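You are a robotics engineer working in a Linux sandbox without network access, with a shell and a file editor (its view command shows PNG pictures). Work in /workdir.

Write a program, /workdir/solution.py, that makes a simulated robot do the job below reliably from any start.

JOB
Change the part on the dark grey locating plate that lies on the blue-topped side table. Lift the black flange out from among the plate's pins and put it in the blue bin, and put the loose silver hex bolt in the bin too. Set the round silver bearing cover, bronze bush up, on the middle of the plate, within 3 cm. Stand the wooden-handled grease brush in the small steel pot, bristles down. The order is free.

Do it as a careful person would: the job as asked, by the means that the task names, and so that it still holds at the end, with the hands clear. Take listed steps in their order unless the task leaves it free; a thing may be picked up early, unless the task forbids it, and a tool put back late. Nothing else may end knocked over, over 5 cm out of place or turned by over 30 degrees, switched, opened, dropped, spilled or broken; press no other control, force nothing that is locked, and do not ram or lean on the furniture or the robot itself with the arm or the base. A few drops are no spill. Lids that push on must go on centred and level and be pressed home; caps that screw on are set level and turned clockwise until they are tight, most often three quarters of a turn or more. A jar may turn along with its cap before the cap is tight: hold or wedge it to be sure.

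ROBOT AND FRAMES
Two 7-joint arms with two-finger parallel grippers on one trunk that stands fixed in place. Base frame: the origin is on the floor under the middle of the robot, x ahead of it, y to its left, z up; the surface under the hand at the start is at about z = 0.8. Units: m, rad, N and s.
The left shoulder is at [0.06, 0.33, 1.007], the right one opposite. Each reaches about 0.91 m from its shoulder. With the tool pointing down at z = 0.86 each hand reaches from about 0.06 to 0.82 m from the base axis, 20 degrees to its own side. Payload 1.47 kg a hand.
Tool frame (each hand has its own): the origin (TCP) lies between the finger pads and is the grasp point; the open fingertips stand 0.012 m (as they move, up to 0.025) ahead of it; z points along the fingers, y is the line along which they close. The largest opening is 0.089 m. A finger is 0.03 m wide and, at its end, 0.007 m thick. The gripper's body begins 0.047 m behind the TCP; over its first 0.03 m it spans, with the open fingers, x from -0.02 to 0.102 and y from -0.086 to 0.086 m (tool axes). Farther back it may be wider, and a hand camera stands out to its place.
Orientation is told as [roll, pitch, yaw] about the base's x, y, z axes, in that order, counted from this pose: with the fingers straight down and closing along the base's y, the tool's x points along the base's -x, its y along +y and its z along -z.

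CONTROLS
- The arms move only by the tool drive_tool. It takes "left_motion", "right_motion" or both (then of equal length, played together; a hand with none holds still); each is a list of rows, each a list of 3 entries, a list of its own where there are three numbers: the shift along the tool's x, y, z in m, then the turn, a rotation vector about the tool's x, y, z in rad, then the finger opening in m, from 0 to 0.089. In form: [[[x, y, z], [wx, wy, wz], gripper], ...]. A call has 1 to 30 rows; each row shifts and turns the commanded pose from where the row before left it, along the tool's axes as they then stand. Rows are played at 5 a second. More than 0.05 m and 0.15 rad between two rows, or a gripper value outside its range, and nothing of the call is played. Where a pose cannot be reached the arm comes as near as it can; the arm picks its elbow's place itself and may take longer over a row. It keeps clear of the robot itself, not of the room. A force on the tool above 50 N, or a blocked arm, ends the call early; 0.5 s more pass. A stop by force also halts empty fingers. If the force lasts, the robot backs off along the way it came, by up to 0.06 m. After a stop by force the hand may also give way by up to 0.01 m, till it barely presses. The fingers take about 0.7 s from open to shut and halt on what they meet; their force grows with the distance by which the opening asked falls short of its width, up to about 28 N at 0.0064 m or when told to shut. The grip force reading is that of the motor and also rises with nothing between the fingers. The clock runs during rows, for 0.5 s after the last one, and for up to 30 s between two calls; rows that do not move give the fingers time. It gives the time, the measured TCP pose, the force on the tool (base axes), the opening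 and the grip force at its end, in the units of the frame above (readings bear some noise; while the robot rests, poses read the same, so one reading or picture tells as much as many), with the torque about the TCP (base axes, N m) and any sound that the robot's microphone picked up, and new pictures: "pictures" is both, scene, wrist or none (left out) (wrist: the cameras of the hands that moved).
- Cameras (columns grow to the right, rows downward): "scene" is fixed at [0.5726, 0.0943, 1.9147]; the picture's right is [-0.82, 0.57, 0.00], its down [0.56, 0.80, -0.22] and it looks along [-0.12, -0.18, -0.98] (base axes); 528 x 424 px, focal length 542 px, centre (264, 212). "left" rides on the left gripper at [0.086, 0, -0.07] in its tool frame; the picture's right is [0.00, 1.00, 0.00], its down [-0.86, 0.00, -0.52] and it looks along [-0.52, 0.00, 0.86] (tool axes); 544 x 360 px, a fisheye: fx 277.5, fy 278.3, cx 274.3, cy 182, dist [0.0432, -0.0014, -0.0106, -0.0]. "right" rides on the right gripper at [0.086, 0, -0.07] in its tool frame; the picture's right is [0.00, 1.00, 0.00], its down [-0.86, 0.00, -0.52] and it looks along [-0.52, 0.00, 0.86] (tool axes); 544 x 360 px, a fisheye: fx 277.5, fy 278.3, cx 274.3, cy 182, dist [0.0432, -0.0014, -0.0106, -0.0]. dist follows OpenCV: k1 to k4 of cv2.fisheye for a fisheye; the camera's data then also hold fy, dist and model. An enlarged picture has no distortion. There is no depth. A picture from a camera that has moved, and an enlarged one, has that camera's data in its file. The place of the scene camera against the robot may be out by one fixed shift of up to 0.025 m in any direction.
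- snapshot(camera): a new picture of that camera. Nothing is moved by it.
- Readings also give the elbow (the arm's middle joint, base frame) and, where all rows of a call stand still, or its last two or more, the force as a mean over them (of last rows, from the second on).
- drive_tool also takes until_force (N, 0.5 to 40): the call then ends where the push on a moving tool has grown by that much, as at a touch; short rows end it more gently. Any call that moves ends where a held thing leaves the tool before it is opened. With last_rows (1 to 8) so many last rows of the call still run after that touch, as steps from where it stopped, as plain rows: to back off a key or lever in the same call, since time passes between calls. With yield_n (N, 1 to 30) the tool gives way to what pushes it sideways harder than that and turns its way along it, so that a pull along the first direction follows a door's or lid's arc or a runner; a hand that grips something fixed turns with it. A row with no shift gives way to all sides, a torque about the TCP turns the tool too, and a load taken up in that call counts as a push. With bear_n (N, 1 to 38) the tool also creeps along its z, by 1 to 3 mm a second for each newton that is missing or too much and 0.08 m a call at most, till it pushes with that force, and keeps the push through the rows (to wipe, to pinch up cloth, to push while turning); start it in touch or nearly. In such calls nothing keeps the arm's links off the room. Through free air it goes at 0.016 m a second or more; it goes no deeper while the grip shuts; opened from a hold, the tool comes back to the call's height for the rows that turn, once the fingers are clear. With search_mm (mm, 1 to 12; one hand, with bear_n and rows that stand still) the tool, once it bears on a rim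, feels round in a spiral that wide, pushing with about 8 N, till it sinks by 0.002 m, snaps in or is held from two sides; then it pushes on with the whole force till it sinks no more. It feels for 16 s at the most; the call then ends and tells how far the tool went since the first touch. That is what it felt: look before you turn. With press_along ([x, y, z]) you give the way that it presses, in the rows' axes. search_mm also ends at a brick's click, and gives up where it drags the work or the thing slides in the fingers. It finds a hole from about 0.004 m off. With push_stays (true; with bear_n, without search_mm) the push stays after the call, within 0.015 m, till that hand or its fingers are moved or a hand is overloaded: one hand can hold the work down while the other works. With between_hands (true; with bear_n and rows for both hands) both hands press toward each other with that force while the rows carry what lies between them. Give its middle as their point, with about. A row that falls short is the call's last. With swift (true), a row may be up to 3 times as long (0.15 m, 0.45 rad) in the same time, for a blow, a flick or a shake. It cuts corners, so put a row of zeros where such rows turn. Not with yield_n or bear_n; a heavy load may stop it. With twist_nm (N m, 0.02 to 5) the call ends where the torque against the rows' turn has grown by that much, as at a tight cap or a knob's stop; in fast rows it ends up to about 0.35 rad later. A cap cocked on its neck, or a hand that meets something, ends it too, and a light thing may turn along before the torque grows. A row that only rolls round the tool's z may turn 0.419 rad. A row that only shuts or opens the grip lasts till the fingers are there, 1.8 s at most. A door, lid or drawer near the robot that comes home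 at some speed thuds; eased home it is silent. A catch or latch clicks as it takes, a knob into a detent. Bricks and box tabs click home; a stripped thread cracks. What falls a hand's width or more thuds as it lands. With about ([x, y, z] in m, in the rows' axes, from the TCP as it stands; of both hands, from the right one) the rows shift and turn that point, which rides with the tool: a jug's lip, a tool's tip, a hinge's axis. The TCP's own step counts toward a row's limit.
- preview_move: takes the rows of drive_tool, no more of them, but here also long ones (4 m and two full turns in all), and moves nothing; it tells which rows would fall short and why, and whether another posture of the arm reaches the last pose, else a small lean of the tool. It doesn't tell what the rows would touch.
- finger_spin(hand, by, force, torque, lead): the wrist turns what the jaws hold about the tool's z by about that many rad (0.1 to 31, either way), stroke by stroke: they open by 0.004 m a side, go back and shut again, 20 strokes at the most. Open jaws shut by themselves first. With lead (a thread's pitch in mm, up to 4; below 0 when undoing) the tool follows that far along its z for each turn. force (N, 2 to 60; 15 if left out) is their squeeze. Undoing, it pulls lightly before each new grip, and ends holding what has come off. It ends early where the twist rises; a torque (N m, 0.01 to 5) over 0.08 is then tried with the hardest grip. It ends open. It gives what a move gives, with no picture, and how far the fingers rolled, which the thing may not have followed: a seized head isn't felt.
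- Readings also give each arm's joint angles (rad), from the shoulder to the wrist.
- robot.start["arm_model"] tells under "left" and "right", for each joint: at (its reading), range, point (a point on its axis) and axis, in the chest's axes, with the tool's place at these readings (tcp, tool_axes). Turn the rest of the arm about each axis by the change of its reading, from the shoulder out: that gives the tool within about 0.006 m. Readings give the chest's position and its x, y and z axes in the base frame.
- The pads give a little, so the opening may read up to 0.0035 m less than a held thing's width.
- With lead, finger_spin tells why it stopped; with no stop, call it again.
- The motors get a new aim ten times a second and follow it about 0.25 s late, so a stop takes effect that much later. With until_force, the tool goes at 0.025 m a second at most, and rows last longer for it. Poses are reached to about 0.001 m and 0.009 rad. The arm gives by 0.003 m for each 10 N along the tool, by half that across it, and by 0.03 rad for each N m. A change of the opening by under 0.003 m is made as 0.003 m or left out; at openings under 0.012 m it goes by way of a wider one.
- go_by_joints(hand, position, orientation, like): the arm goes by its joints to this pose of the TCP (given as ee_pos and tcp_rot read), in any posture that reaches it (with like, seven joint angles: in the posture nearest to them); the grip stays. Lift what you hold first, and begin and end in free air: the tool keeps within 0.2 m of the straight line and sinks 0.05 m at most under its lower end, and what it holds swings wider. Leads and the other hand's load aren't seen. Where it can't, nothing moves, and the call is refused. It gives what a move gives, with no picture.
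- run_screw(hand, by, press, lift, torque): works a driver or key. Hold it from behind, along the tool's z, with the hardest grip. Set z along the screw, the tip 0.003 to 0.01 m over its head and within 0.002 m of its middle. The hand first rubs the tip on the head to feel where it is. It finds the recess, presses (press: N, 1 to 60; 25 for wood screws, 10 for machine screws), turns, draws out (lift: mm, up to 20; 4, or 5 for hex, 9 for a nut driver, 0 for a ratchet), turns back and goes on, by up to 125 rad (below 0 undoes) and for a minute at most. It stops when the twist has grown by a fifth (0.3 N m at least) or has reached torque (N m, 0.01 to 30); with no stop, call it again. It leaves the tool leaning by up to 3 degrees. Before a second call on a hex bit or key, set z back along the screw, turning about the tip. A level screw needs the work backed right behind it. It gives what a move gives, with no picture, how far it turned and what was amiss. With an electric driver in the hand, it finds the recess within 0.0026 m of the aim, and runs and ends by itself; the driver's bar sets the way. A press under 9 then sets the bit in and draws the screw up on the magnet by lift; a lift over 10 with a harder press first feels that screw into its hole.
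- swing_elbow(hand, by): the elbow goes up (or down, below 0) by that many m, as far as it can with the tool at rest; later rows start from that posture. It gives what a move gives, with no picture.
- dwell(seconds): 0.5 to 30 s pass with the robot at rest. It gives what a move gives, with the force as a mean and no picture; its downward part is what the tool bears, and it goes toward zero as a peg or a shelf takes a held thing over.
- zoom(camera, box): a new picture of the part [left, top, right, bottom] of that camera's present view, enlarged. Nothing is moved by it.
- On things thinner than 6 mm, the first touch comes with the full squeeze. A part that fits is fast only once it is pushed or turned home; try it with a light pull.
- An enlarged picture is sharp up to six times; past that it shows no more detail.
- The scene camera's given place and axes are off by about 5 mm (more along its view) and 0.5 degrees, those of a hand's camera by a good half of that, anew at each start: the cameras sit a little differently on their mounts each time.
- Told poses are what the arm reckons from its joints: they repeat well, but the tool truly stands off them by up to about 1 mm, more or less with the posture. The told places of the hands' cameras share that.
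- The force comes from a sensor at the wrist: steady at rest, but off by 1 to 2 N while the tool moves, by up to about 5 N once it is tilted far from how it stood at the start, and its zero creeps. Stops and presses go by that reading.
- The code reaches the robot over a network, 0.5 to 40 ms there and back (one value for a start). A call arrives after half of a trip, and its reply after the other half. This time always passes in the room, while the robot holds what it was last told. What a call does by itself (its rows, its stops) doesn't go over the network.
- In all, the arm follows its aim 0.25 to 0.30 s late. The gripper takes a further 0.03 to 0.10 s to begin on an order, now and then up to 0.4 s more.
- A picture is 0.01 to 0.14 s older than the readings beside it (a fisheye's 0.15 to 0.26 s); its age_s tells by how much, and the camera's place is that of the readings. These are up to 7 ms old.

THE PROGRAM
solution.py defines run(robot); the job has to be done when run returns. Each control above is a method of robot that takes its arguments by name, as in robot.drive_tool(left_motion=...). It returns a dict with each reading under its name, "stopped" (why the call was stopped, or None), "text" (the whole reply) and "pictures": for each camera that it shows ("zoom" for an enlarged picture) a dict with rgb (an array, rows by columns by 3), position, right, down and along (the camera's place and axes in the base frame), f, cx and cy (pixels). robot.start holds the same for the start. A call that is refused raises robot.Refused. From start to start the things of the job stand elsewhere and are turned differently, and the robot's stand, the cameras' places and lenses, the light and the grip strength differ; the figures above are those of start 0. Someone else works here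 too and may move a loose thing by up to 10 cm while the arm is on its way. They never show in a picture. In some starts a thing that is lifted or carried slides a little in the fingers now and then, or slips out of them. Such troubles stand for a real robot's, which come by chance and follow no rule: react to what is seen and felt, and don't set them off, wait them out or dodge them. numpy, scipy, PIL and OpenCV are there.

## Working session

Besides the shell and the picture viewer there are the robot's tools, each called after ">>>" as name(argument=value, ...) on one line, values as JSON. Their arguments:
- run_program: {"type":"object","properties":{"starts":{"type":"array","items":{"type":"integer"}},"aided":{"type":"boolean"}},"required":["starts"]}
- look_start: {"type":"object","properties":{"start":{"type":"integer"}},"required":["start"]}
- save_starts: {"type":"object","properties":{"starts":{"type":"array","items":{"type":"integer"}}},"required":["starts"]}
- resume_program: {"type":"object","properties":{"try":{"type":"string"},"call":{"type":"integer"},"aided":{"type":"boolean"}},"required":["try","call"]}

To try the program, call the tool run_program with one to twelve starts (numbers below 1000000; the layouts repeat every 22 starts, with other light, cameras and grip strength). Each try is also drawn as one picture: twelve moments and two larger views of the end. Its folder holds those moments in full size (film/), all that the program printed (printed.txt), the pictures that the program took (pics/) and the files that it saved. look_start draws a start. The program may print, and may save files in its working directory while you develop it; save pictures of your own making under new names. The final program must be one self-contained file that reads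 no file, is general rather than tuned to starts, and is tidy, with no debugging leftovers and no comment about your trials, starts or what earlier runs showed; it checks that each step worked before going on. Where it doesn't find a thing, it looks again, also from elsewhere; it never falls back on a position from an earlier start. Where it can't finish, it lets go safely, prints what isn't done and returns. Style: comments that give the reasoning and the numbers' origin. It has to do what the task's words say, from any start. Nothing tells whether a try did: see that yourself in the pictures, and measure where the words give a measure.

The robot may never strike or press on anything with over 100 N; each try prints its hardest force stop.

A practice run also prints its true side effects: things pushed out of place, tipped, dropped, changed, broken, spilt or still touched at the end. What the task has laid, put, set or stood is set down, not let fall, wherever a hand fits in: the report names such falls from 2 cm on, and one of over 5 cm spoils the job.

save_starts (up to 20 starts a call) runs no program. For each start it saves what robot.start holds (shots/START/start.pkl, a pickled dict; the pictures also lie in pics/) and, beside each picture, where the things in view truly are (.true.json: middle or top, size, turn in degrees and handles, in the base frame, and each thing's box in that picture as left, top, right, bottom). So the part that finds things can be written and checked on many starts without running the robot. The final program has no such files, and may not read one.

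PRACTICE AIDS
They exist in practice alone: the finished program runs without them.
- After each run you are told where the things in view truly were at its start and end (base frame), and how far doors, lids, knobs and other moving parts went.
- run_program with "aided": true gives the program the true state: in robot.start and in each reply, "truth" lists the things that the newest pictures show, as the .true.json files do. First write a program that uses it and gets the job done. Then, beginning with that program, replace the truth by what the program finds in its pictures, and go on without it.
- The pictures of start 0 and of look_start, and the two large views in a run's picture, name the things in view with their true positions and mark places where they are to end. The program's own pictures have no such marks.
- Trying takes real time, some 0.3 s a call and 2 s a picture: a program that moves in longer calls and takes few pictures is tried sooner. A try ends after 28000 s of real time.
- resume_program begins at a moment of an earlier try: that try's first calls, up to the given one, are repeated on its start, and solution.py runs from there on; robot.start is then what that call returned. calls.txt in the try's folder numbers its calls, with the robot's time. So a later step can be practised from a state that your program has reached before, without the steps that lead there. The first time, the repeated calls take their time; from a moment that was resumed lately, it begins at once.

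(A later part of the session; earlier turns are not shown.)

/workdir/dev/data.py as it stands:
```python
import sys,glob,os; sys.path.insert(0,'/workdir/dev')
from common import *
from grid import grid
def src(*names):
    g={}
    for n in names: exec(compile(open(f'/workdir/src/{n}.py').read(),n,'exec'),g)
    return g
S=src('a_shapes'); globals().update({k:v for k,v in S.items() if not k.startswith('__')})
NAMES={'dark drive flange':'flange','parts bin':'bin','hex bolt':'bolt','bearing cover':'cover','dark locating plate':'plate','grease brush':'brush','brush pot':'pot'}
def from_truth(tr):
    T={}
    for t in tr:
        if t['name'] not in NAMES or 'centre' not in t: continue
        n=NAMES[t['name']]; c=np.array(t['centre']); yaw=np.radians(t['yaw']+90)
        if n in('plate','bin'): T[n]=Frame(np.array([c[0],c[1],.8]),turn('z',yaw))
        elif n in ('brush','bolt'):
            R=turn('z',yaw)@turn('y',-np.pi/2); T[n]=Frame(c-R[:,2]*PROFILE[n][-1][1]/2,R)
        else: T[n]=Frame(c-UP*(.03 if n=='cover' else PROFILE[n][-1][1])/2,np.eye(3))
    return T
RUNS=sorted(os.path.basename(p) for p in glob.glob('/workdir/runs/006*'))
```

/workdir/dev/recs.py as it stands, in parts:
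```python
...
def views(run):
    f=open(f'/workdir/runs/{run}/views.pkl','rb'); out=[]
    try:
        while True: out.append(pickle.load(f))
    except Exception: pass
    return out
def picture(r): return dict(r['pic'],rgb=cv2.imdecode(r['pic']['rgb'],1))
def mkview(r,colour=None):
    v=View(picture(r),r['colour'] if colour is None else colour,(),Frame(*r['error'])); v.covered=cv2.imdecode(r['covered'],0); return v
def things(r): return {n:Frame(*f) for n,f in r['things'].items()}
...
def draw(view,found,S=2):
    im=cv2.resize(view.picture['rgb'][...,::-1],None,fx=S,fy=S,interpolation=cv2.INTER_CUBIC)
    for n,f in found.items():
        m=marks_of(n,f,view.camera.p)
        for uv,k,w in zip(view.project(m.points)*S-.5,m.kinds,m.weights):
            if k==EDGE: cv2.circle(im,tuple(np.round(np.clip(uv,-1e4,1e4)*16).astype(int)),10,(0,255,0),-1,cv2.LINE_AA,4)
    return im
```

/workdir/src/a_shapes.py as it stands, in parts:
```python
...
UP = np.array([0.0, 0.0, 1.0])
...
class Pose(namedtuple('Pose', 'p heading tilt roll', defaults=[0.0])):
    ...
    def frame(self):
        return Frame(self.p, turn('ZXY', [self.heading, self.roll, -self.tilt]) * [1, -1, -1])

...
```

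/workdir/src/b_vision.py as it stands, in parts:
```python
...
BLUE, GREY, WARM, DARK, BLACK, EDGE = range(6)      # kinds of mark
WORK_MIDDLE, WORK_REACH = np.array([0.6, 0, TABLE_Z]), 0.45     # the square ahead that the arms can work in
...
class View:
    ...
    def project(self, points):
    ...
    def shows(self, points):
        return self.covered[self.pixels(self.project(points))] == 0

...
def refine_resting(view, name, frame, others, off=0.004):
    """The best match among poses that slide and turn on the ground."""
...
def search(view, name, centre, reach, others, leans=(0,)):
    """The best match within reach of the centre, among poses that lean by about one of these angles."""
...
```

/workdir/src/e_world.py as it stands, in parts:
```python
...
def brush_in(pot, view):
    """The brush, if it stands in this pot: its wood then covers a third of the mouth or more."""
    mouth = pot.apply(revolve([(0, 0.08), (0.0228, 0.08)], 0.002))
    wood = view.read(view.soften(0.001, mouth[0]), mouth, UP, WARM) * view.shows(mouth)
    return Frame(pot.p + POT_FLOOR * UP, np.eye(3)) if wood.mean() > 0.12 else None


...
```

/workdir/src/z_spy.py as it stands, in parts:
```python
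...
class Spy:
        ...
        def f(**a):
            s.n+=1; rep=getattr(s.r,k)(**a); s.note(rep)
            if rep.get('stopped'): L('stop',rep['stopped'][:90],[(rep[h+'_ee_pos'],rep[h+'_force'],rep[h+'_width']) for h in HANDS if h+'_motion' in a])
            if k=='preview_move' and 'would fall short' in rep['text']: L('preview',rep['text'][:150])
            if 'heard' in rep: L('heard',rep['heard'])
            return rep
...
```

```bash
cd /workdir && cat src/f_job.py; cat src/z_spy.py
```

```text
# ---------------------------------------------------------------------------
# The job.
# ---------------------------------------------------------------------------

# The flange goes first: it frees the plate and needs the bin's whole width.
# The brush goes last: standing, it is the tallest thing on the table.
# The pot is only handled if a falling part has pushed it out of its place.
GOALS = {'flange': 'bin', 'bolt': 'bin', 'cover': 'plate', 'pot': 'table', 'brush': 'pot'}
ROOMY = 0.006                       # twice the error of a place seen from close by
SIDE_STEP = 0.012                   # a larger change of aim is made from above everything, not down among the things
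TRIES = 8                           # for each thing
NUDGE = 6                           # N; a stop on the way in, well over the sensor's 2 N error in motion

Plan = namedtuple('Plan', 'score grip pick put staged')


class Job:
    def __init__(self, robot):
        self.robot, self.arms = robot, Arms(robot)
        self.world = World(robot, self.arms)
        self.order, self.tries = list(GOALS), dict.fromkeys(GOALS, 0)
        self.staged, self.pot_home = set(), None
        self.random = np.random.default_rng(0)

    # -- getting about

    def hover(self, pose, load=None):
        """The pose straight above at which hand and load clear everything on the table."""
        load = load or self.world.load
        held = [load.in_hand.apply(part) for part in solid_parts(load.name, 0.01)] if load else []
        lowest = pose.frame.apply(np.vstack(hand_parts(0.02, 0.02) + held))[:, 2].min()
        cruise = CRUISE_Z + (0.045 if self.world.standing_brush else 0)     # it stands that much taller than the bin
        return pose.raised(max(0, cruise - lowest))

    def route(self, hand, start, end, load=None):
        """Straight up, then over to above the end."""
        up = self.hover(start, load)
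        return [up] + [self.hover(pose, load) for pose in self.arms.arc(hand, up, self.hover(end, load))]

    def rise(self, hand):
        here = self.arms.pose(hand)
        if self.hover(here).p[2] > here.p[2] + 0.005:
            self.arms.go(hand, [self.hover(here)], stride=0.025)

    def travel(self, hand, end):
        self.rise(hand)
        way = self.route(hand, self.arms.pose(hand), end)
        if self.world.load:
            self.arms.go(hand, self.safest(way), stride=0.03)
        else:
            self.arms.go(hand, way)

    def safest(self, way):
        """The way, bent to keep the load over open table as far as the arm can follow."""
        name, hand, _, in_hand = self.world.load
        track = np.array([middle(name, pose.frame @ in_hand) for pose in way])
        for shifts in bends(name, track, self.world.others(name), self.world.table)[:6]:
            bent = [pose._replace(p=pose.p + shift) for pose, shift in zip(way, shifts)]
            if self.arms.can_follow(hand, bent):
                return bent
        return way

    def park(self):
        for hand in HANDS:
            self.rise(hand)
            self.arms.park(hand)

    def look_from_above(self, place):
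        """Bring the nearer hand's camera over a place, looking down from 0.4 over the table. Gives that hand."""
        hand = min(HANDS, key=lambda hand: apart(place, self.arms.shoulders[hand]))
        self.arms.park(HANDS[1 - HANDS.index(hand)])
        shoulder = self.arms.shoulders[hand]
        heading = bearing(place - shoulder)
        # Tilted by 0.35 the camera stands 0.057 beyond the TCP and looks past the open fingers.
        reach = np.clip(apart(place, shoulder) - 0.057, 0.36, 0.65)
        self.arms.opening[hand] = OPEN
        self.travel(hand, Pose(shoulder + reach * level(heading), heading, 0.35).at_height(PARK_Z))
        return hand

    # -- finding

    def calibrate(self):
        self.park()
        overview = self.world.survey()
        for place in ([0.52, -0.02, TABLE_Z], [0.6, 0.1, TABLE_Z]):
            if self.world.correct_scene_camera(overview, self.look_from_above(np.array(place))):
                break
        self.world.things = {}

    def survey(self):
        """Find everything; what the scene camera misses is looked for from over the bin and four other places."""
        self.park()
        world = self.world
        world.survey()
        places = [world.things['bin'].p] if 'bin' in world.things else []
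        for place in places + [np.array([x, y, TABLE_Z]) for y in (0.2, -0.1) for x in (0.4, 0.7)]:
            if all(self.tries.get(name, 0) >= TRIES for name in world.missing()):
                return
            view = world.view(self.look_from_above(place))
            world.find_missing(view, view.camera.p, 0.3)

    def mind_the_pot(self):
        """After a setback with a heavy part in hand: if the pot has moved meanwhile, remember where it belongs."""
        before, now = self.world.last_seen.get('pot'), self.world.things.get('pot')
        if before and now and apart(before.p, now.p) > 2 * ROOMY:
            self.pot_home = self.pot_home or before

    def at_goal(self, name):
        things = self.world.things
        if name == 'pot':                   # the task allows 5 cm
            return not self.pot_home or (name in things and apart(things[name].p, self.pot_home.p) < 0.035)
        if name == 'brush':
            return self.world.standing_brush is not None
        if name not in things or GOALS[name] not in things:
            return False
        offset = things[GOALS[name]].inverse().apply(middle(name, things[name]))[:2]
        if name == 'cover':                 # half of the task's 3 cm leaves the rest for the error of the measurement
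            return np.hypot(*offset) < 0.015 and not toppled(name, things[name])
        if name == 'flange' and abs(offset[0]) < 0.012 and not self.at_goal('bolt'):
            return False                    # in the bin's very middle it leaves the hand no room to lay the bolt down
        return (np.abs(offset) < BIN_FOOT).all()

    # -- planning

    def whims(self, name, shape):
        """A little chance in the liking after two tries, so that a way that fails is not tried for ever."""
        return self.random.normal(0, 0.0005 * max(0, self.tries[name] - 2), shape)

    def spots(self, name, staged):
        others = self.world.others(name)
        spots, liking = (free_spots(name, others, self.world.table) if staged else
                         goal_spots(name, others, self.pot_home))
        return spots, liking[:, None] + self.whims(name, len(HEADINGS))

    def plans(self, name):
        """For the best ways of gripping and each hand, the best set-down at the goal and on a free spot."""
        thing, heights = self.world.things[name], HeightMap(self.world.others(name))
        ways = [(grip, rank(self.arms.shoulders, heights, coming_in(grip), grip.poses,
                            grip.liking + self.whims(name, len(grip.poses.p))))
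                for grip in grips(name, thing, self.world.things)]
        ways = sorted([way for way in ways if way[1]], key=lambda way: -way[1][0].score)[:16]
        for staged in (False, True):
            spots = self.spots(name, staged)
            for grip, picks in ways:
                shoulders = {pick.hand: self.arms.shoulders[pick.hand] for pick in picks}
                in_hand = as_gripped(name, grip, picks[0].pose.frame, thing)
                puts = set_downs(shoulders, heights, name, in_hand, grip, *spots)
                for hand in {put.hand for put in puts}:
                    pick, put = [next(option for option in options if option.hand == hand) for options in (picks, puts)]
                    # The hand that is out already is worth a millimetre or two.
                    yield Plan(pick.score + put.score - 0.002 * self.arms.is_parked(hand), grip, pick, put, staged)

    def plan(self, name):
        """The best plan that the arm can follow. Where no one grip suits both ends with room
        to spare, the thing is staged: put down on a free spot, to be gripped anew."""
        def merit(plan):
            detour = plan.staged * (ROOMY if name in self.staged else 0.001)
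            return round(min(plan.pick.room, ROOMY) + min(plan.put.room, ROOMY) - detour, 4), plan.score

        for plan in sorted(self.plans(name), key=merit, reverse=True):
            hand, pick, put = plan.pick.hand, plan.pick.pose, plan.put.pose
            self.arms.park(HANDS[1 - HANDS.index(hand)])
            load = Load(name, hand, plan.grip, as_gripped(name, plan.grip, pick.frame, self.world.things[name]))
            way = [*self.route(hand, self.arms.pose(hand), pick), pick, *self.route(hand, pick, put, load), put]
            if self.arms.can_follow(hand, way):
                return plan
        self.order.sort(key=name.__eq__)            # the others go first, which may make room
        raise Setback(f'no grip on the {name} is in reach and has room')

    # -- taking up and setting down

    def approach(self, name, plan):
        """Come down round the thing, with a look before each stage and before closing.
        Gives False if the thing or its neighbours are no longer where the plan needs them."""
        hand, planned, before = plan.pick.hand, plan.pick.pose, self.world.things[name]
        for short, allowed in ((LAST_STRETCH, 0.01), (0.0, 0.006), (None, 0.006)):
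            last = self.world.things[name]
            self.world.look(hand, name)
            now = self.world.things[name]
            if shifted_by(name, last, now) > allowed or toppled(name, now) != toppled(name, before):
                return False
            if short is None:
                return True
            spin = wrap(yaw_of(name, now) - yaw_of(name, before))
            place = middle(name, now) + turn('z', spin) @ (planned.p - middle(name, before))
            aim = planned._replace(p=place, heading=planned.heading + spin)
            room = HeightMap(self.world.others(name)).room_at(coming_in(plan.grip), aim)
            if room < min(plan.pick.room, ROOMY) - 0.0025:
                return False
            way_out = -aim.frame.axis if plan.grip.slanting else UP
            gate, end = [aim._replace(p=place + back * way_out) for back in (LAST_STRETCH, short)]
            self.arms.go(hand, [gate.at_height(self.arms.pose(hand).p[2]), end], until_force=NUDGE)

    def take(self, name):
        """Grip a thing and lift it. Gives whether it is to be staged."""
        for _ in range(5):
            plan = self.plan(name)
            hand, grip = plan.pick.hand, plan.grip
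            self.arms.opening[hand] = grip.enter
            self.travel(hand, plan.pick.pose)
            if self.approach(name, plan):
                break
            self.rise(hand)
        else:
            raise Setback(f'the {name} does not stay where it was seen')
        self.staged.discard(name)
        self.arms.set_fingers(hand, 0.0)
        self.world.load = Load(name, hand, grip, as_gripped(name, grip, self.arms.frame(hand), self.world.things[name]))
        if not self.holding():
            width, self.world.load = self.arms.width(hand), None
            self.arms.set_fingers(hand, grip.enter)
            raise Setback(f'the fingers closed to {width:.3f} m instead of {grip.width:.3f} m')
        del self.world.things[name]
        self.lift()
        return plan.staged

    def lift(self):
        """Near the table's edge the load first goes inward, low down, so that a slip would leave it on the table."""
        name, hand, grip, in_hand = self.world.load
        here = self.arms.pose(hand).raised(0.02)
        steps = np.arange(11) * 0.014       # no longer than the room that is asked for
        shifts = (steps[:, None, None] * level(HEADINGS)).reshape(-1, 3)
        poses = here._replace(p=here.p + shifts, heading=np.full(len(shifts), here.heading))
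        points = np.vstack(hand_parts(grip.width, 0.004) + [in_hand.apply(part) for part in solid_parts(name, 0.003)])
        heights = HeightMap(self.world.others(name))
        room, effort = heights.room(points, poses), strain(self.arms.shoulders[hand], heights, poses)
        free = (room >= np.clip(room[0], ROOMY, 0.014)) & np.isfinite(effort)
        shifts = np.vstack([np.zeros(3), shifts[np.logical_and.accumulate(free.reshape(len(steps), -1)).ravel()]])
        # The round brush goes little along its length, but may roll far to either side.
        spread = BOUNCE * np.array([0.6, 1.6, 0] if name == 'brush' else [1, 1, 0])
        landings = middle(name, here.frame @ in_hand) + (spread * level(HEADINGS)) @ turn('z', here.heading).T
        overhang = -depth_within(self.world.table, shifts[:, None] + landings).min(1).clip(max=0)
        there = here._replace(p=here.p + shifts[np.argmin(5 * overhang + np.linalg.norm(shifts, axis=1))])
        self.arms.go(hand, [here, there, self.hover(there)], stride=0.025)

    def holding(self):
        """Empty fingers shut to under half of the thinnest thing, the bolt's shank. The pads
        give by up to 3.5 mm, and a thing that sits askew reads a little wider."""
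        load = self.world.load
        return bool(load) and max(0.005, load.grip.width - 0.008) < self.arms.width(load.hand) < load.grip.width + 0.005

    def choose_set_down(self, staged, chosen):
        """A set-down for the load as it now sits, best the one chosen before; None if there is none."""
        name, hand, grip, in_hand = self.world.load
        options = set_downs({hand: self.arms.shoulders[hand]}, HeightMap(self.world.others(name)),
                            name, in_hand, grip, *self.spots(name, staged))
        if chosen and options:
            alike = [option for option in options if option.pose.heading == chosen.pose.heading
                     and abs(option.pose.tilt - chosen.pose.tilt) < 0.1
                     and option.room >= min(options[0].room, ROOMY + 0.002) - 0.0025]
            nearest = min(alike, key=lambda option: apart(option.pose.p, chosen.pose.p), default=None)
            if nearest and apart(nearest.pose.p, chosen.pose.p) < SIDE_STEP:
                return nearest
        here = self.arms.pose(hand)
        best_by_heading = {}
        for option in options:
            best_by_heading.setdefault(option.pose.heading, option)
        return next((option for option in list(best_by_heading.values())[:12]
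                     if self.arms.can_follow(hand, self.route(hand, here, option.pose) + [option.pose])), None)

    def lower(self, staged):
        """Carry the load over its place and down till it stands. Gives whether that place is a staging spot."""
        name, hand = self.world.load[:2]
        touch = 10 if name == 'flange' else 4       # most of the flange's 12 N; else twice the sensor's error
        early = 0.015 if name == 'bolt' else 0.008  # how much lower than reckoned it may hang; the bolt isn't measured
        option, touched, blocked = None, False, 0
        for _ in range(14):
            if not self.holding():
                break
            self.world.look(hand, GOALS[name] if option and not staged else None)
            option = self.choose_set_down(staged, option)
            if not option:
                if staged:
                    break
                staged = True
                continue
            here, aim = self.arms.pose(hand), option.pose
            gap = here.p[2] - aim.p[2]
            if touched and gap < early and apart(here.p, aim.p) < 0.02:
                return staged
            # A slide in the fingers can feel like a touch once; a second early touch is something in the way.
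            blocked += touched
            if blocked > 1:
                break
            touched = False
            turned = abs(wrap(aim.heading - here.heading)) + abs(aim.tilt - here.tilt)
            if apart(here.p, aim.p) > SIDE_STEP or 0.1 * turned > SIDE_STEP:        # the camera stands out by 0.1
                self.travel(hand, aim)
                continue
            # The last 2 cm go at 15 mm a second, since a stop takes effect a quarter of a second late.
            last = gap < 0.03
            way = [aim.at_height(here.p[2]), aim.raised(-0.015 if last else 0.02)]
            touched = bool(self.arms.follow(hand, way, stride=0.003 if last else 0.02, until_force=touch))
            if last and not touched:
                break
        raise Setback(f'the {name} ' + ('could not be set down' if self.holding() else 'slipped out of the fingers'))

    def let_go(self):
        _, hand, grip, _ = self.world.load
        self.arms.set_fingers(hand, grip.leave)
        self.world.load = None
        # 0.1 straight up takes the hand clear of even the brush, whose handle ends 0.055 over the grip.
        self.arms.go(hand, [self.arms.pose(hand).raised(0.1)], stride=0.02)

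    def transfer(self, name):
        if self.lower(self.take(name)):
            self.staged.add(name)
        self.let_go()

    def room_below(self):
        """Whether hand and load can go straight down to the ground."""
        name, hand, grip, in_hand = self.world.load
        here, others = self.arms.pose(hand), self.world.others(name)
        load = in_hand.apply(np.vstack(solid_parts(name, 0.003)))
        held = here.frame.apply(load)
        down = here.raised((ground_at(others, held) - held[:, 2]).max())
        return (HeightMap(others).room_at(np.vstack(hand_parts(grip.leave, 0.004) + [load]), down) > 0
                and depth_within(self.world.table, held).min() > 0)

    def empty_hand(self):
        """Set down what a setback has left in the hand: on a free spot, or else straight below. What the
        fingers have caught by another part, like the cover by its bush, is carried no farther than need be."""
        if not self.world.load:
            return
        _, hand, grip, _ = self.world.load
        self.arms.set_fingers(hand, 0.0)    # a stop may have halted them part way
        firm = self.holding()
        self.world.load = self.world.load._replace(grip=grip._replace(width=self.arms.width(hand)))
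        if firm or (self.holding() and not self.room_below()):
            with suppress(Setback, self.robot.Refused):
                self.lower(True)
                self.let_go()
        if self.holding():
            self.arms.follow(hand, [self.arms.pose(hand).at_height(TABLE_Z)], stride=0.004, until_force=NUDGE)
            self.let_go()
        self.world.load = None

    # -- the whole

    def undone(self):
        return [name for name in self.order if not self.at_goal(name)]

    def next_thing(self):
        """The first thing still to do that is found, along with a free place for it; None if there is none."""
        things = self.world.things
        for name in self.undone():
            if {name, GOALS[name]} & set(self.world.missing()):
                self.tries[name] += TRIES // 3
            elif self.tries[name] < TRIES:
                # Flange and cover need 0.098 between their axes.
                if name != 'cover' or 'flange' not in things or apart(things['flange'].p, things['plate'].p) > 0.11:
                    self.tries[name] += 1
                    return name
        return None

    def work(self):
        """Every round begins with empty hands and a survey, which also checks the rounds before it."""
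        for _ in range(len(GOALS) * TRIES):
            try:
                heavy = self.world.load and self.world.load.name in ON_SIDE
                self.empty_hand()
                self.survey()
                if heavy:
                    self.mind_the_pot()
                name = self.next_thing()
                if not name:
                    break
                self.transfer(name)
            except (Setback, self.robot.Refused) as setback:
                print('Setback:', str(setback).split(';')[0])
        self.empty_hand()
        self.park()


def run(robot):
    job = Job(robot)
    try:
        job.calibrate()
        job.work()
    except (Setback, robot.Refused) as setback:
        print('Stopped:', setback)
    for name in job.undone():
        print(f'Not done: the {name} was not seen in its place ({GOALS[name]}).')

# ---- DEV ONLY: logging; truth is only compared, never used
NAMES={'dark drive flange':'flange','parts bin':'bin','hex bolt':'bolt','bearing cover':'cover','dark locating plate':'plate','grease brush':'brush','brush pot':'pot'}
import time as _time, pickle as _pickle
_LOG=open('log.txt','w',buffering=1)
class Spy:
    def __init__(s,r): s.r=r; s.start=r.start; s.Refused=r.Refused; s.truth={}; s.n=0; s.t=0; s.note(r.start)
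    def note(s,rep):
        s.t=rep.get('time_s',s.t)
        for t in rep.get('truth',[]):
            if t['name'] in NAMES and 'centre' in t: s.truth[NAMES[t['name']]]=t
    def __getattr__(s,k):
        def f(**a):
            s.n+=1; rep=getattr(s.r,k)(**a); s.note(rep)
            if rep.get('stopped'): L('stop',rep['stopped'][:90],[(rep[h+'_ee_pos'],rep[h+'_force'],rep[h+'_width']) for h in HANDS if h+'_motion' in a])
            if k=='preview_move' and 'would fall short' in rep['text']: L('preview',rep['text'][:150])
            if 'heard' in rep: L('heard',rep['heard'])
            return rep
        return f
def L(*a): print('%3d %5.1f'%(SPY.n,SPY.t),*a,file=_LOG)
def _errs(w):
    o=[]; T=dict(w.things)
    if w.load: T[w.load.name]=w.arms.frame(w.load.hand)@w.load.in_hand
    for n,f in T.items():
        c=f.apply([0,0,.015]) if n=='cover' else middle(n,f)
        if n in SPY.truth:
            t=SPY.truth[n]; e=apart(c,t['centre'])*1000
            dy=np.degrees(wrap(yaw_of(n,f)-np.radians(t['yaw']+90))) if n=='bin' else 0
            o.append('%s%s %.0f%s%s'%('*' if w.load and n==w.load.name else '',n[:3],e,'/%.0fdeg'%dy if abs(dy)>1.5 else '','!!' if e>8 else ''))
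        else:
            old=_SEEN.get(n)
            if not(w.load and n==w.load.name) and (old is None or apart(old,c)>.004): o.append('%s@%s'%(n[:3],c.round(3))); _SEEN[n]=c
    return ' '.join(o)
_SEEN={}
def _wrap(cls,name,after):
    old=getattr(cls,name)
    def new(self,*a,**k):
        try: r=old(self,*a,**k)
        except Setback as e:
            if name in('transfer','empty_hand','survey'): L('SETBACK in',name,e)
            if name=='plan': _pickle.dump(({n:tuple(f) for n,f in self.world.things.items()},self.world.table,a),open('noplan_%d.pkl'%SPY.n,'wb'))
            raise
        after(self,r,*a); return r
    setattr(cls,name,new)
def _opt(o): return None if not o else '%s room %.0f h%.0f t%.0f r%.0f %s'%(o.hand,o.room*1000,*np.degrees(o.pose[1:]),o.pose.p.round(3))
_wrap(World,'look',lambda w,r,*a:L('look',*a,_errs(w),*([middle(w.load.name,w.load.in_hand).round(3),w.arms.width(w.load.hand)] if w.load else [])))
_wrap(World,'follow',lambda w,r,v,n,th:(r is False or (th and not r)) and L('  follow',n,r,v.picture['rgb'].shape))
_wrap(World,'survey',lambda w,r:L('survey',_errs(w),'missing',w.missing(),[(n,t['centre'],t['tilt']) for n,t in SPY.truth.items() if n in w.missing() or (n not in LYING and t['tilt']>3)]))
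_wrap(Job,'plan',lambda j,p,n:L('PLAN',n,'staged' if p.staged else '',_opt(p.pick),'->',_opt(p.put)))
_wrap(Job,'choose_set_down',lambda j,o,st,c:(not c or not o or apart(c.pose.p,o.pose.p)>.004 or o.room!=c.room) and L('  put',st,_opt(o)))
_wrap(Job,'transfer',lambda j,r,n:L('DONE',n))
_wrap(Job,'empty_hand',lambda j,r:None)
_wrap(Job,'survey',lambda j,r:None)
_REC=open('views.pkl','wb')
def _rec(w,v,cam):
    ok,png=cv2.imencode('.png',v.picture['rgb'])
    _pickle.dump(dict(n=SPY.n,cam=cam,pic=dict(v.picture,rgb=png),covered=cv2.imencode('.png',v.covered)[1],colour=w.colours[cam],error=tuple(w.errors[cam]),things={n:tuple(f) for n,f in w.things.items()},doubt=dict(w.doubt),table=w.table,
      load=w.load and (w.load.name,w.load.hand,tuple(w.load.in_hand)),truth=dict(SPY.truth),readings={k:x for k,x in w.arms.readings.items() if k not in('pictures','truth','arm_model')}),_REC); _REC.flush()
_wrap(World,'view',_rec)
def _resume(r):
    st=dict(r.start); L('resumed',list(st)); r.start=st
    st['arm_model']={'left':{'point':[0,[.06,.33,0]]},'right':{'point':[0,[.06,-.33,0]]}}
    a=Arms(r); pics={'scene':r.snapshot(camera='scene')['pictures']['scene']}
    for h in HANDS:
        a.park(h); sg=np.sign(a.shoulders[h][1])
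        a.go(h,a.arc(h,a.pose(h),Pose(np.array([.4,sg*.15,1.18]),-sg*.5,.5))); pics[h]=r.snapshot(camera=h)['pictures'][h]; st.update({k:v for k,v in a.readings.items() if k.startswith(h)}); a.park(h)
    st['pictures']=pics; st['parked']=a.readings
_init=Job.__init__
def _init2(j,r):
    _init(j,r)
    if 'parked' in r.start: j.arms.readings=r.start['parked']
    if r.start.get('time_s',0)>1 and POT_HOME: j.pot_home=Frame(np.array(POT_HOME),np.eye(3))
Job.__init__=_init2
POT_HOME=None
_run=run
def run(robot):
    global SPY
    SPY=Spy(robot)
    if robot.start.get('time_s',0)>1: _resume(SPY)
    t0=_time.process_time(); _run(SPY); L('END cpu',round(_time.process_time()-t0))
```

```bash
cd /workdir && cat runs/029_start176/printed.txt; grep -v 'False (' runs/029_start176/log.txt | cut -c1-200 | tail -32; echo; cat runs/029_start154/printed.txt; grep -n -B14 -A6 'SETBACK' runs/029_start154/log.txt | cut -c1-230 | head -90
```

```text
Setback: stopped in row 6 (right hand): the held thing left the tool
Setback: stopped in row 6 (right hand): the held thing left the tool
Not done: the brush was not seen in its place (pot).
134 251.3 look right bin pla 3 bin 3 fla 2 cov 3 pot 1 bru 1 *bol 1 [0.004 0.    0.019] 0.0099
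135 255.2 stop stopped in row 11 (right hand): the force on the tool changed by as much as was asked; the [([0.3372, 0.1192, 0.8308], [0.4, -0.3, 0.7], 0.0099)]
136 255.2   follow bin None (360, 544, 3)
140 255.2 look right bin pla 3 bin 3 fla 1 cov 3 pot 1 bru 1 *bol 0 [0.004 0.    0.019] 0.0099
142 260.0 DONE bolt
149 268.7 survey pla 3 bin 3 fla 1 cov 3 pot 1 bru 1 bol 3 missing [] []
150 268.7 PLAN cover  right room 20 h20 t20 r0 [ 0.497 -0.15   0.837] -> right room 20 h20 t20 r0 [ 0.733 -0.051  0.851]
152 279.0 look right cover pla 3 bin 3 fla 1 cov 3 pot 1 bru 1 bol 3
154 283.2 look right cover pla 3 bin 3 fla 1 cov 2 pot 1 bru 1 bol 3
156 286.8 look right cover pla 3 bin 3 fla 1 cov 1 pot 1 bru 1 bol 3
159 291.6 look right None pla 3 bin 3 fla 1 pot 1 bru 1 bol 3 *cov 1 [-0.005  0.001  0.013] 0.0507
160 291.6   put False right room 20 h10 t20 r0 [ 0.734 -0.05   0.85 ]
163 295.2 look right plate pla 4 bin 3 fla 1 pot 1 bru 1 bol 3 *cov 2 [-0.005  0.001  0.012] 0.0507
165 301.3 look right plate pla 3 bin 3 fla 1 pot 1 bru 1 bol 3 *cov 2 [-0.005  0.001  0.012] 0.0507
166 304.8 stop stopped in row 11 (right hand): the force on the tool changed by as much as was asked; the [([0.7325, -0.052, 0.8511], [0.5, -0.8, -1.6], 0.0507)]
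167 304.8 look right plate pla 3 bin 3 fla 1 pot 1 bru 1 bol 3 *cov 2 [-0.005  0.001  0.013] 0.0507
169 309.1 DONE cover
176 317.3 survey pla 3 bin 3 fla 1 cov 3 pot 1 bru 1 bol 3 missing [] []
177 317.3 PLAN brush  left room 10 h360 t40 r0 [ 0.262 -0.155  0.83 ] -> left room 20 h10 t-50 r0 [ 0.308 -0.083  0.934]
180 330.5 look left brush pla 3 bin 3 fla 1 cov 3 pot 1 bru 0 bol 3
182 335.3 look left brush pla 3 bin 3 fla 1 cov 3 pot 1 bru 1 bol 3
184 339.1 look left brush pla 3 bin 3 fla 1 cov 3 pot 1 bru 1 bol 3
187 343.8 look left None pla 3 bin 3 fla 1 cov 3 pot 1 bol 3 *bru 1 [ 0.023 -0.     0.045] 0.0192
188 343.8   put False left room 20 h10 t-50 r0 [ 0.308 -0.082  0.933]
191 348.2   follow pot None (360, 544, 3)
195 348.2 look left pot pla 3 bin 3 fla 1 cov 3 pot 1 bol 3 *bru 1 [ 0.022 -0.     0.047] 0.0192
197 354.8 look left pot pla 3 bin 3 fla 1 cov 3 pot 1 bol 3 *bru 1 [ 0.022 -0.     0.047] 0.0192
198 358.1 stop stopped in row 11 (left hand): the force on the tool changed by as much as was asked; the  [([0.3119, -0.0815, 0.9329], [1.9, 0.0, 1.8], 0.0192)]
199 358.1 look left pot pla 3 bin 3 fla 1 cov 3 pot 1 bol 3 *bru 1 [ 0.022 -0.     0.047] 0.0192
201 362.5 DONE brush
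207 370.2 survey pla 3 bin 3 fla 1 cov 4 pot 248!! bol 3 missing ['brush'] [('brush', [0.291, -0.084, 0.886], 0)]
221 407.5 END cpu 94

Setback: stopped in row 5 (right hand): the force on the tool changed by as much as was asked
34- 87 174.6   put False left room 8 h-10 t-10 r0 [0.334 0.126 0.832]
35- 90 179.9 look left bin pla 1 bin 0 fla 2 cov 1 pot 1 bru 2 *bol 1 [-0.     0.     0.021] 0.0099
36- 90 179.9   put False left room 6 h-10 t-10 r0 [0.335 0.122 0.832]
37- 92 186.8   follow bin None (360, 544, 3)
38- 96 186.8 look left bin pla 1 bin 0 fla 3 cov 1 pot 1 bru 2 *bol 1 [-0.     0.     0.021] 0.0099
39- 97 190.9 stop stopped in row 11 (left hand): the force on the tool changed by as much as was asked; the  [([0.3358, 0.1211, 0.8319], [-0.1, 0.0, -0.4], 0.0099)]
40- 98 190.9   follow bin None (360, 544, 3)
41-102 190.9 look left bin pla 1 bin 0 fla 4 cov 1 pot 1 bru 2 *bol 1 [-0.     0.     0.021] 0.0099
42-104 196.0 DONE bolt
43-111 203.2 survey pla 1 bin 0 fla 4 cov 1 pot 1 bru 2 bol 2 missing [] []
44-112 203.2 PLAN cover  right room 20 h20 t20 r0 [ 0.495 -0.15   0.837] -> right room 20 h20 t20 r0 [ 0.731 -0.049  0.851]
45-114 214.0 look right cover pla 1 bin 0 fla 4 cov 1 pot 1 bru 2 bol 2
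46-116 218.3 look right cover pla 1 bin 0 fla 4 cov 1 pot 1 bru 2 bol 2
47-117 222.0 stop stopped in row 5 (right hand): the force on the tool changed by as much as was asked; the  [([0.4956, -0.1487, 0.8395], [0.4, -0.5, 1.4], 0.0763)]
48:117 222.0 SETBACK in transfer stopped in row 5 (right hand): the force on the tool changed by as much as was asked; the commanded pose now lies on the row's line, as far along as the tool got
49-124 230.0 survey pla 1 bin 0 fla 4 cov 1 pot 1 bru 2 bol 2 missing [] []
50-125 230.0 PLAN cover  right room 20 h30 t20 r0 [ 0.48  -0.078  0.837] -> right room 20 h20 t20 r0 [ 0.731 -0.049  0.851]
51-127 241.2 look right cover pla 1 bin 0 fla 4 cov 1 pot 1 bru 2 bol 2
52-129 245.7 look right cover pla 1 bin 0 fla 4 cov 1 pot 1 bru 2 bol 2
53-131 249.3 look right cover pla 1 bin 0 fla 4 cov 1 pot 1 bru 2 bol 2
54-134 253.8 look right None pla 1 bin 0 fla 4 pot 1 bru 2 bol 107!! *cov 2 [-0.004 -0.     0.013] 0.0508
```

```bash
cd /workdir && cat dev/recs.py dev/t_w.py dev/t_v.py dev/ed.py; cat dev/t_fits.py
```

```text
from data import *
G=src('a_shapes','b_vision','c_plan','d_arms','e_world','f_job'); globals().update({k:v for k,v in G.items() if not k.startswith('__') and k!='run'})
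def views(run):
    f=open(f'/workdir/runs/{run}/views.pkl','rb'); out=[]
    try:
        while True: out.append(pickle.load(f))
    except Exception: pass
    return out
def picture(r): return dict(r['pic'],rgb=cv2.imdecode(r['pic']['rgb'],1))
def mkview(r,colour=None):
    v=View(picture(r),r['colour'] if colour is None else colour,(),Frame(*r['error'])); v.covered=cv2.imdecode(r['covered'],0); return v
def things(r): return {n:Frame(*f) for n,f in r['things'].items()}
def true(r): return {n:Frame(*f) for n,f in from_truth(r['truth'].values()).items()}
def draw(view,found,S=2):
    im=cv2.resize(view.picture['rgb'][...,::-1],None,fx=S,fy=S,interpolation=cv2.INTER_CUBIC)
    for n,f in found.items():
        m=marks_of(n,f,view.camera.p)
        for uv,k,w in zip(view.project(m.points)*S-.5,m.kinds,m.weights):
            if k==EDGE: cv2.circle(im,tuple(np.round(np.clip(uv,-1e4,1e4)*16).astype(int)),10,(0,255,0),-1,cv2.LINE_AA,4)
    return im
from recs import *
ims=[]
for a in sys.argv[1:]:
    run,n=a.split(':'); R=views(run); i=int(np.argmin([abs(r['n']-int(n)) for r in R])); r=R[i]; v=mkview(r); T=things(r)
    if r['load']:
        h=r['load'][1]; rd=r['readings']; T[r['load'][0]]=Frame(np.array(rd[h+'_ee_pos']),turn('xyz',rd[h+'_tcp_rot'])@np.diag([-1.,1,-1]))@Frame(*r['load'][2])
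    ims.append(cv2.resize(draw(v,T),(660,437),interpolation=cv2.INTER_AREA)); print(r['n'],r['cam'],{n:(t['centre'],t['yaw'],t['tilt']) for n,t in r['truth'].items() if n in('bolt','brush')},'bolt' in T and (middle('bolt',T['bolt']).round(4),np.degrees(yaw_of('bolt',T['bolt'])).round()))
if len(ims)%2: ims.append(ims[0]*0)
cv2.imwrite('../view/g.png',np.vstack([np.hstack(ims[i:i+2]) for i in range(0,len(ims),2)]))
from recs import *
ims=[]
for a in sys.argv[1:]:
    run,n,name,half=a.split(':'); half=int(half)
    r=min(views(run),key=lambda r:abs(r['n']-int(n))); v=mkview(r); c=np.array(r['truth'][name]['centre'])
    u,w=v.project(c).astype(int); im=np.pad(v.picture['rgb'][...,::-1],((300,300),(300,300),(0,0)))[w+300-half:w+300+half,u+300-half:u+300+half]
    ims.append(cv2.resize(im,(400,400),interpolation=cv2.INTER_CUBIC)); print(r['n'],r['cam'],{k:x for k,x in r['truth'][name].items() if k in('centre','yaw','tilt')})
while len(ims)%3 and len(ims)>3: ims.append(ims[0]*0)
cv2.imwrite('../view/g.png',np.vstack([np.hstack(ims[i:i+3]) for i in range(0,len(ims),3)]))
def sub(f,a,b):
    f='/workdir/src/'+{'a':'a_shapes','b':'b_vision','c':'c_plan','d':'d_arms','e':'e_world','f':'f_job','z':'z_spy'}[f]+'.py'
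    s=open(f).read()
    if isinstance(a,tuple):
        assert s.count(a[0])==1,(a,s.count(a[0])); i=s.index(a[0]); a=s[i:s.index(a[1],i+1)] if a[1] else s[i:]
    assert s.count(a)==1,(f,a,s.count(a)); open(f,'w').write(s.replace(a,b))
_sub=sub
def sub(*a):
    try: _sub(*a)
    except Exception as e: print('FAILED',str(e)[:200])
from recs import *
import glob,os
name=sys.argv[1]; rows=[]
for pre in sys.argv[2:]:
  for d in sorted(glob.glob(f'/workdir/runs/{pre}_*')):
    run_=os.path.basename(d); out=[]
    for r in views(run_):
        if r['cam']=='scene' or r['load']: continue
        T=things(r)
        if name not in T or name not in r['truth']: continue
        c=T[name].apply([0,0,.015]) if name=='cover' else middle(name,T[name])
        if apart(c,r['truth'][name]['centre'])>.006: continue
        if apart(r['readings'][r['cam']+'_ee_pos'],c)>.05: continue
        v=mkview(r); m=refine_resting(v,name,T[name],{k:f for k,f in T.items() if k!=name})
        out.append((round(m.fit,2),r['n'],round(m.seen,2)))
    if out: print(run_,sorted(out)[:3],flush=True)
```

```bash
cd /workdir/dev && cat > t_176.py <<'E'
from recs import *
R=views('029_start176'); 
for r in R:
    if r['n']>=199: print(r['n'],r['cam'],{n:np.round(f[0],3) for n,f in r['things'].items()})
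r=[r for r in R if r['n']==207][0]; prev=[q for q in R if q['n']==199][0]
v=mkview(r); T=things(prev); pot=T.pop('pot'); T.pop('bolt')
m=search(v,'pot',WORK_MIDDLE,WORK_REACH,T); print('search',m.frame.p,m.fit,m.seen)
b=brush_in(pot,v); print(b)
s=refine_resting(v,'pot',pot,dict(T,brush=b) if b else T); print('stayed',s.frame.p,s.fit,s.seen)
s2=refine_resting(v,'pot',pot,T); print('stayed, no brush',s2.frame.p,s2.fit,s2.seen)
im=draw(v,{'pot':m.frame},2); 
im2=draw(v,{'pot':s.frame},2)
def crop(im,p,h=130):
    u,w=(v.project(p+.05*UP)*2).astype(int); return cv2.resize(im[w-h:w+h,u-h:u+h],(520,520))
cv2.imwrite('../view/g.png',np.hstack([crop(im,m.frame.p),crop(im2,pot.p)]))
E
python t_176.py
```

```text
199 left {'plate': array([ 0.732, -0.052,  0.8  ]), 'bin': array([0.404, 0.116, 0.8  ]), 'flange': array([0.441, 0.114, 0.803]), 'cover': array([ 0.733, -0.051,  0.814]), 'pot': array([ 0.288, -0.085,  0.8  ]), 'bolt': array([0.367, 0.125, 0.811])}
207 scene {'plate': array([ 0.732, -0.052,  0.8  ]), 'bin': array([0.404, 0.116, 0.8  ]), 'flange': array([0.441, 0.114, 0.803]), 'cover': array([ 0.733, -0.051,  0.814]), 'pot': array([ 0.288, -0.085,  0.8  ]), 'bolt': array([0.367, 0.125, 0.811])}
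209 left {'plate': array([ 0.732, -0.052,  0.8  ]), 'bin': array([0.404, 0.116, 0.8  ]), 'flange': array([0.441, 0.114, 0.803]), 'cover': array([ 0.733, -0.051,  0.814]), 'pot': array([0.447, 0.107, 0.803]), 'bolt': array([0.367, 0.125, 0.811])}
211 left {'plate': array([ 0.732, -0.052,  0.8  ]), 'bin': array([0.404, 0.116, 0.8  ]), 'flange': array([0.441, 0.114, 0.803]), 'cover': array([ 0.733, -0.051,  0.814]), 'pot': array([0.447, 0.107, 0.803]), 'bolt': array([0.367, 0.125, 0.811])}
213 left {'plate': array([ 0.732, -0.052,  0.8  ]), 'bin': array([0.404, 0.116, 0.8  ]), 'flange': array([0.441, 0.114, 0.803]), 'cover': array([ 0.733, -0.051,  0.814]), 'pot': array([0.447, 0.107, 0.803]), 'bolt': array([0.367, 0.125, 0.811])}
217 right {'plate': array([ 0.732, -0.052,  0.8  ]), 'bin': array([0.404, 0.116, 0.8  ]), 'flange': array([0.441, 0.114, 0.803]), 'cover': array([ 0.733, -0.051,  0.814]), 'pot': array([0.447, 0.107, 0.803]), 'bolt': array([0.367, 0.125, 0.811])}
219 right {'plate': array([ 0.732, -0.052,  0.8  ]), 'bin': array([0.404, 0.116, 0.8  ]), 'flange': array([0.441, 0.114, 0.803]), 'cover': array([ 0.733, -0.051,  0.814]), 'pot': array([0.447, 0.107, 0.803]), 'bolt': array([0.367, 0.125, 0.811])}
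search [0.44725184 0.10659331 0.803     ] 0.6084533562843784 0.8884803914381127
Frame(p=array([ 0.28839123, -0.08524521,  0.804     ]), R=array([[1., 0., 0.],
       [0., 1., 0.],
       [0., 0., 1.]]))
stayed [ 0.29205447 -0.08629406  0.8       ] 0.5445280655939141 0.7951388880972223
stayed, no brush [ 0.29213913 -0.08627639  0.8       ] 0.4941790124840675 0.93749999928125
```

View /workdir/view/g.png

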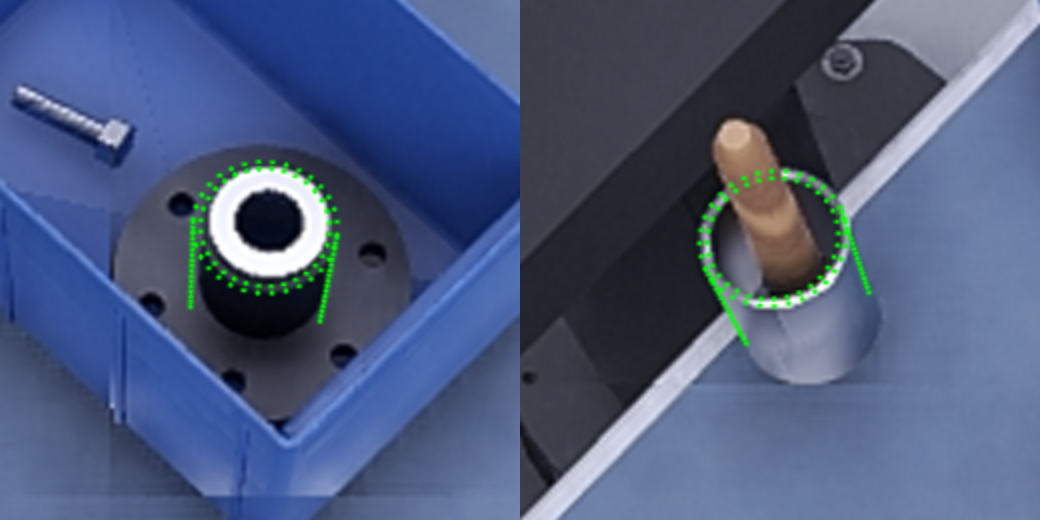

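```bash
cd /workdir/dev && python - <<'E'
from recs import *
for r in views('029_start154'):
    if 108<r['n']<128: print(r['n'],r['cam'],r['truth']['cover']['centre'],r['truth']['cover']['yaw'],r['readings']['right_ee_pos'],r['readings']['right_force'])
E
sed -n 114,121p ../runs/029_start154/calls.txt | cut -c1-300; python t_w.py 029_start154:114 029_start154:116 029_start154:124 029_start154:127
```

```text
111 scene [0.494, -0.15, 0.815] 99.0 [0.2357, -0.7225, 1.1203] [0.2, -0.1, -0.2]
114 right [0.494, -0.15, 0.815] 99.0 [0.4951, -0.1499, 0.9734] [0.4, -0.1, -0.2]
116 right [0.494, -0.15, 0.815] 99.0 [0.4946, -0.1494, 0.8967] [0.4, -0.2, 0.0]
124 scene [0.479, -0.079, 0.815] 109.0 [0.2357, -0.7221, 1.1195] [0.8, 0.1, -0.1]
127 right [0.479, -0.079, 0.815] 109.0 [0.4792, -0.0791, 0.9722] [0.1, 0.0, -0.2]
114 214.0 s snapshot
115 218.3 s drive_tool
116 218.4 s snapshot
117 222.0 s drive_tool
118 224.4 s drive_tool
119 229.2 s drive_tool
120 230.0 s go_by_joints
121 230.0 s zoom
114 right {'bolt': ([0.331, 0.122, 0.811], 88.0, 95), 'brush': ([0.31, -0.155, 0.811], -90.0, 92)} (array([0.3295, 0.1233, 0.811 ]), np.float64(-11.0))
116 right {'bolt': ([0.331, 0.122, 0.811], 88.0, 95), 'brush': ([0.31, -0.155, 0.811], -90.0, 92)} (array([0.3295, 0.1233, 0.811 ]), np.float64(-11.0))
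124 scene {'bolt': ([0.331, 0.122, 0.811], 88.0, 95), 'brush': ([0.31, -0.155, 0.811], -90.0, 92)} (array([0.3295, 0.1233, 0.811 ]), np.float64(-11.0))
127 right {'bolt': ([0.331, 0.122, 0.811], 88.0, 95), 'brush': ([0.31, -0.155, 0.811], -90.0, 92)} (array([0.3295, 0.1233, 0.811 ]), np.float64(-11.0))
```

View /workdir/view/g.png

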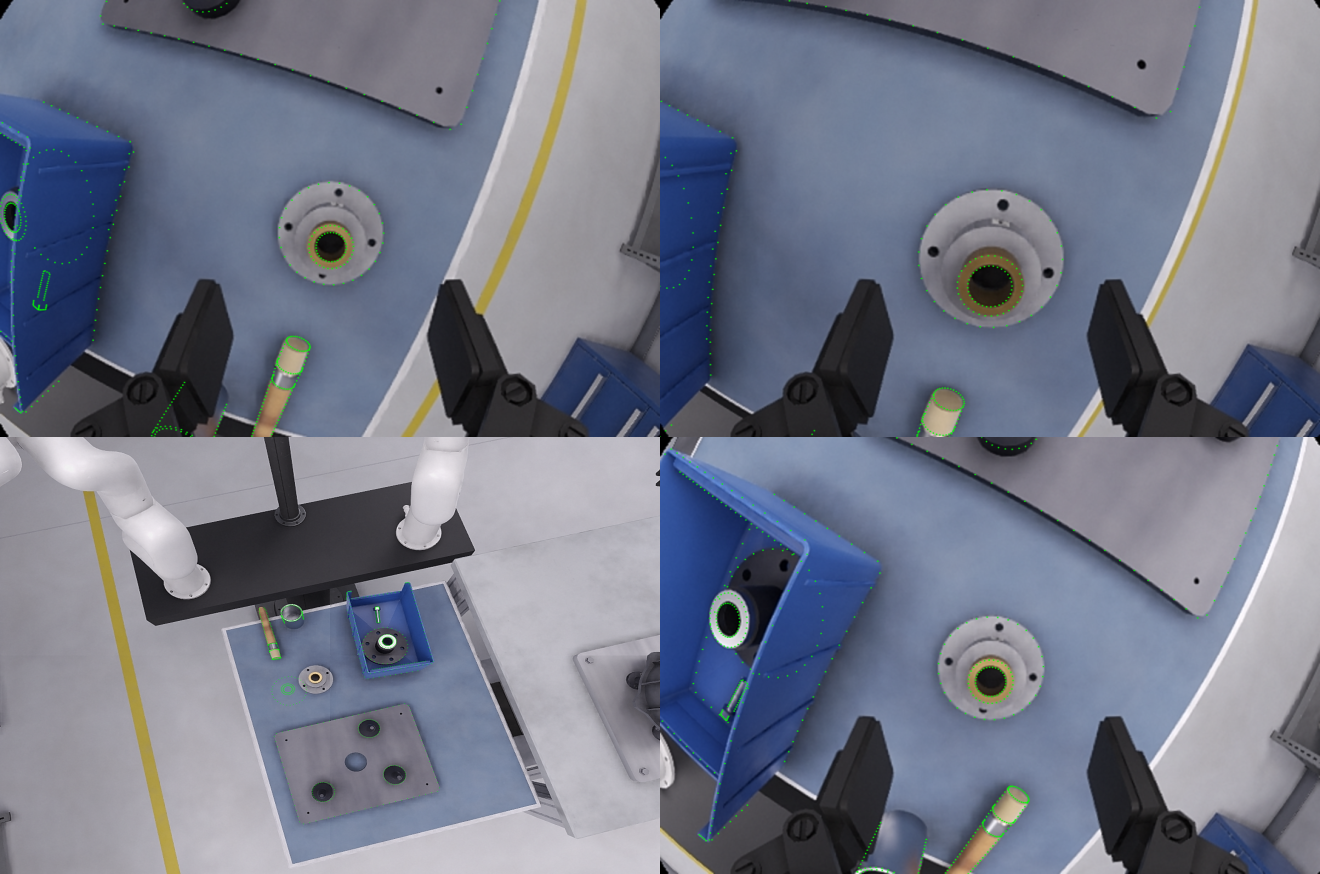

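```bash
cd /workdir/dev && cat > t_sb.py <<'E'
from recs import *
run=sys.argv[1]; lo=int(sys.argv[2])
ims=[]
for r in views(run):
    if r['n']<lo or 'bolt' not in r['truth']: continue
    v=mkview(r); c=np.array(r['truth']['bolt']['centre'])
    if not v.shows(c): continue
    u,w=v.project(c).astype(int); half=int(.04*v.picture['f']/np.linalg.norm(c-v.camera.p))
    im=np.pad(v.picture['rgb'][...,::-1],((300,300),(300,300),(0,0)))[w+300-half:w+300+half,u+300-half:u+300+half]
    g=np.pad(v.maps[GREY],300)[w+300-half:w+300+half,u+300-half:u+300+half]
    a=np.hstack([cv2.resize(im,(160,160),interpolation=cv2.INTER_CUBIC),cv2.cvtColor(cv2.resize(g,(160,160)),cv2.COLOR_GRAY2BGR)])
    cv2.putText(a,'%d %s'%(r['n'],r['cam']),(2,12),0,.45,(0,255,255)); ims.append(a)
print(len(ims))
ims=ims[:28]
while len(ims)%4: ims.append(ims[0]*0)
cv2.imwrite('../view/g.png',np.vstack([np.hstack(ims[i:i+4]) for i in range(0,len(ims),4)]))
E
python t_sb.py 029_start42 130
```

```text
46
```

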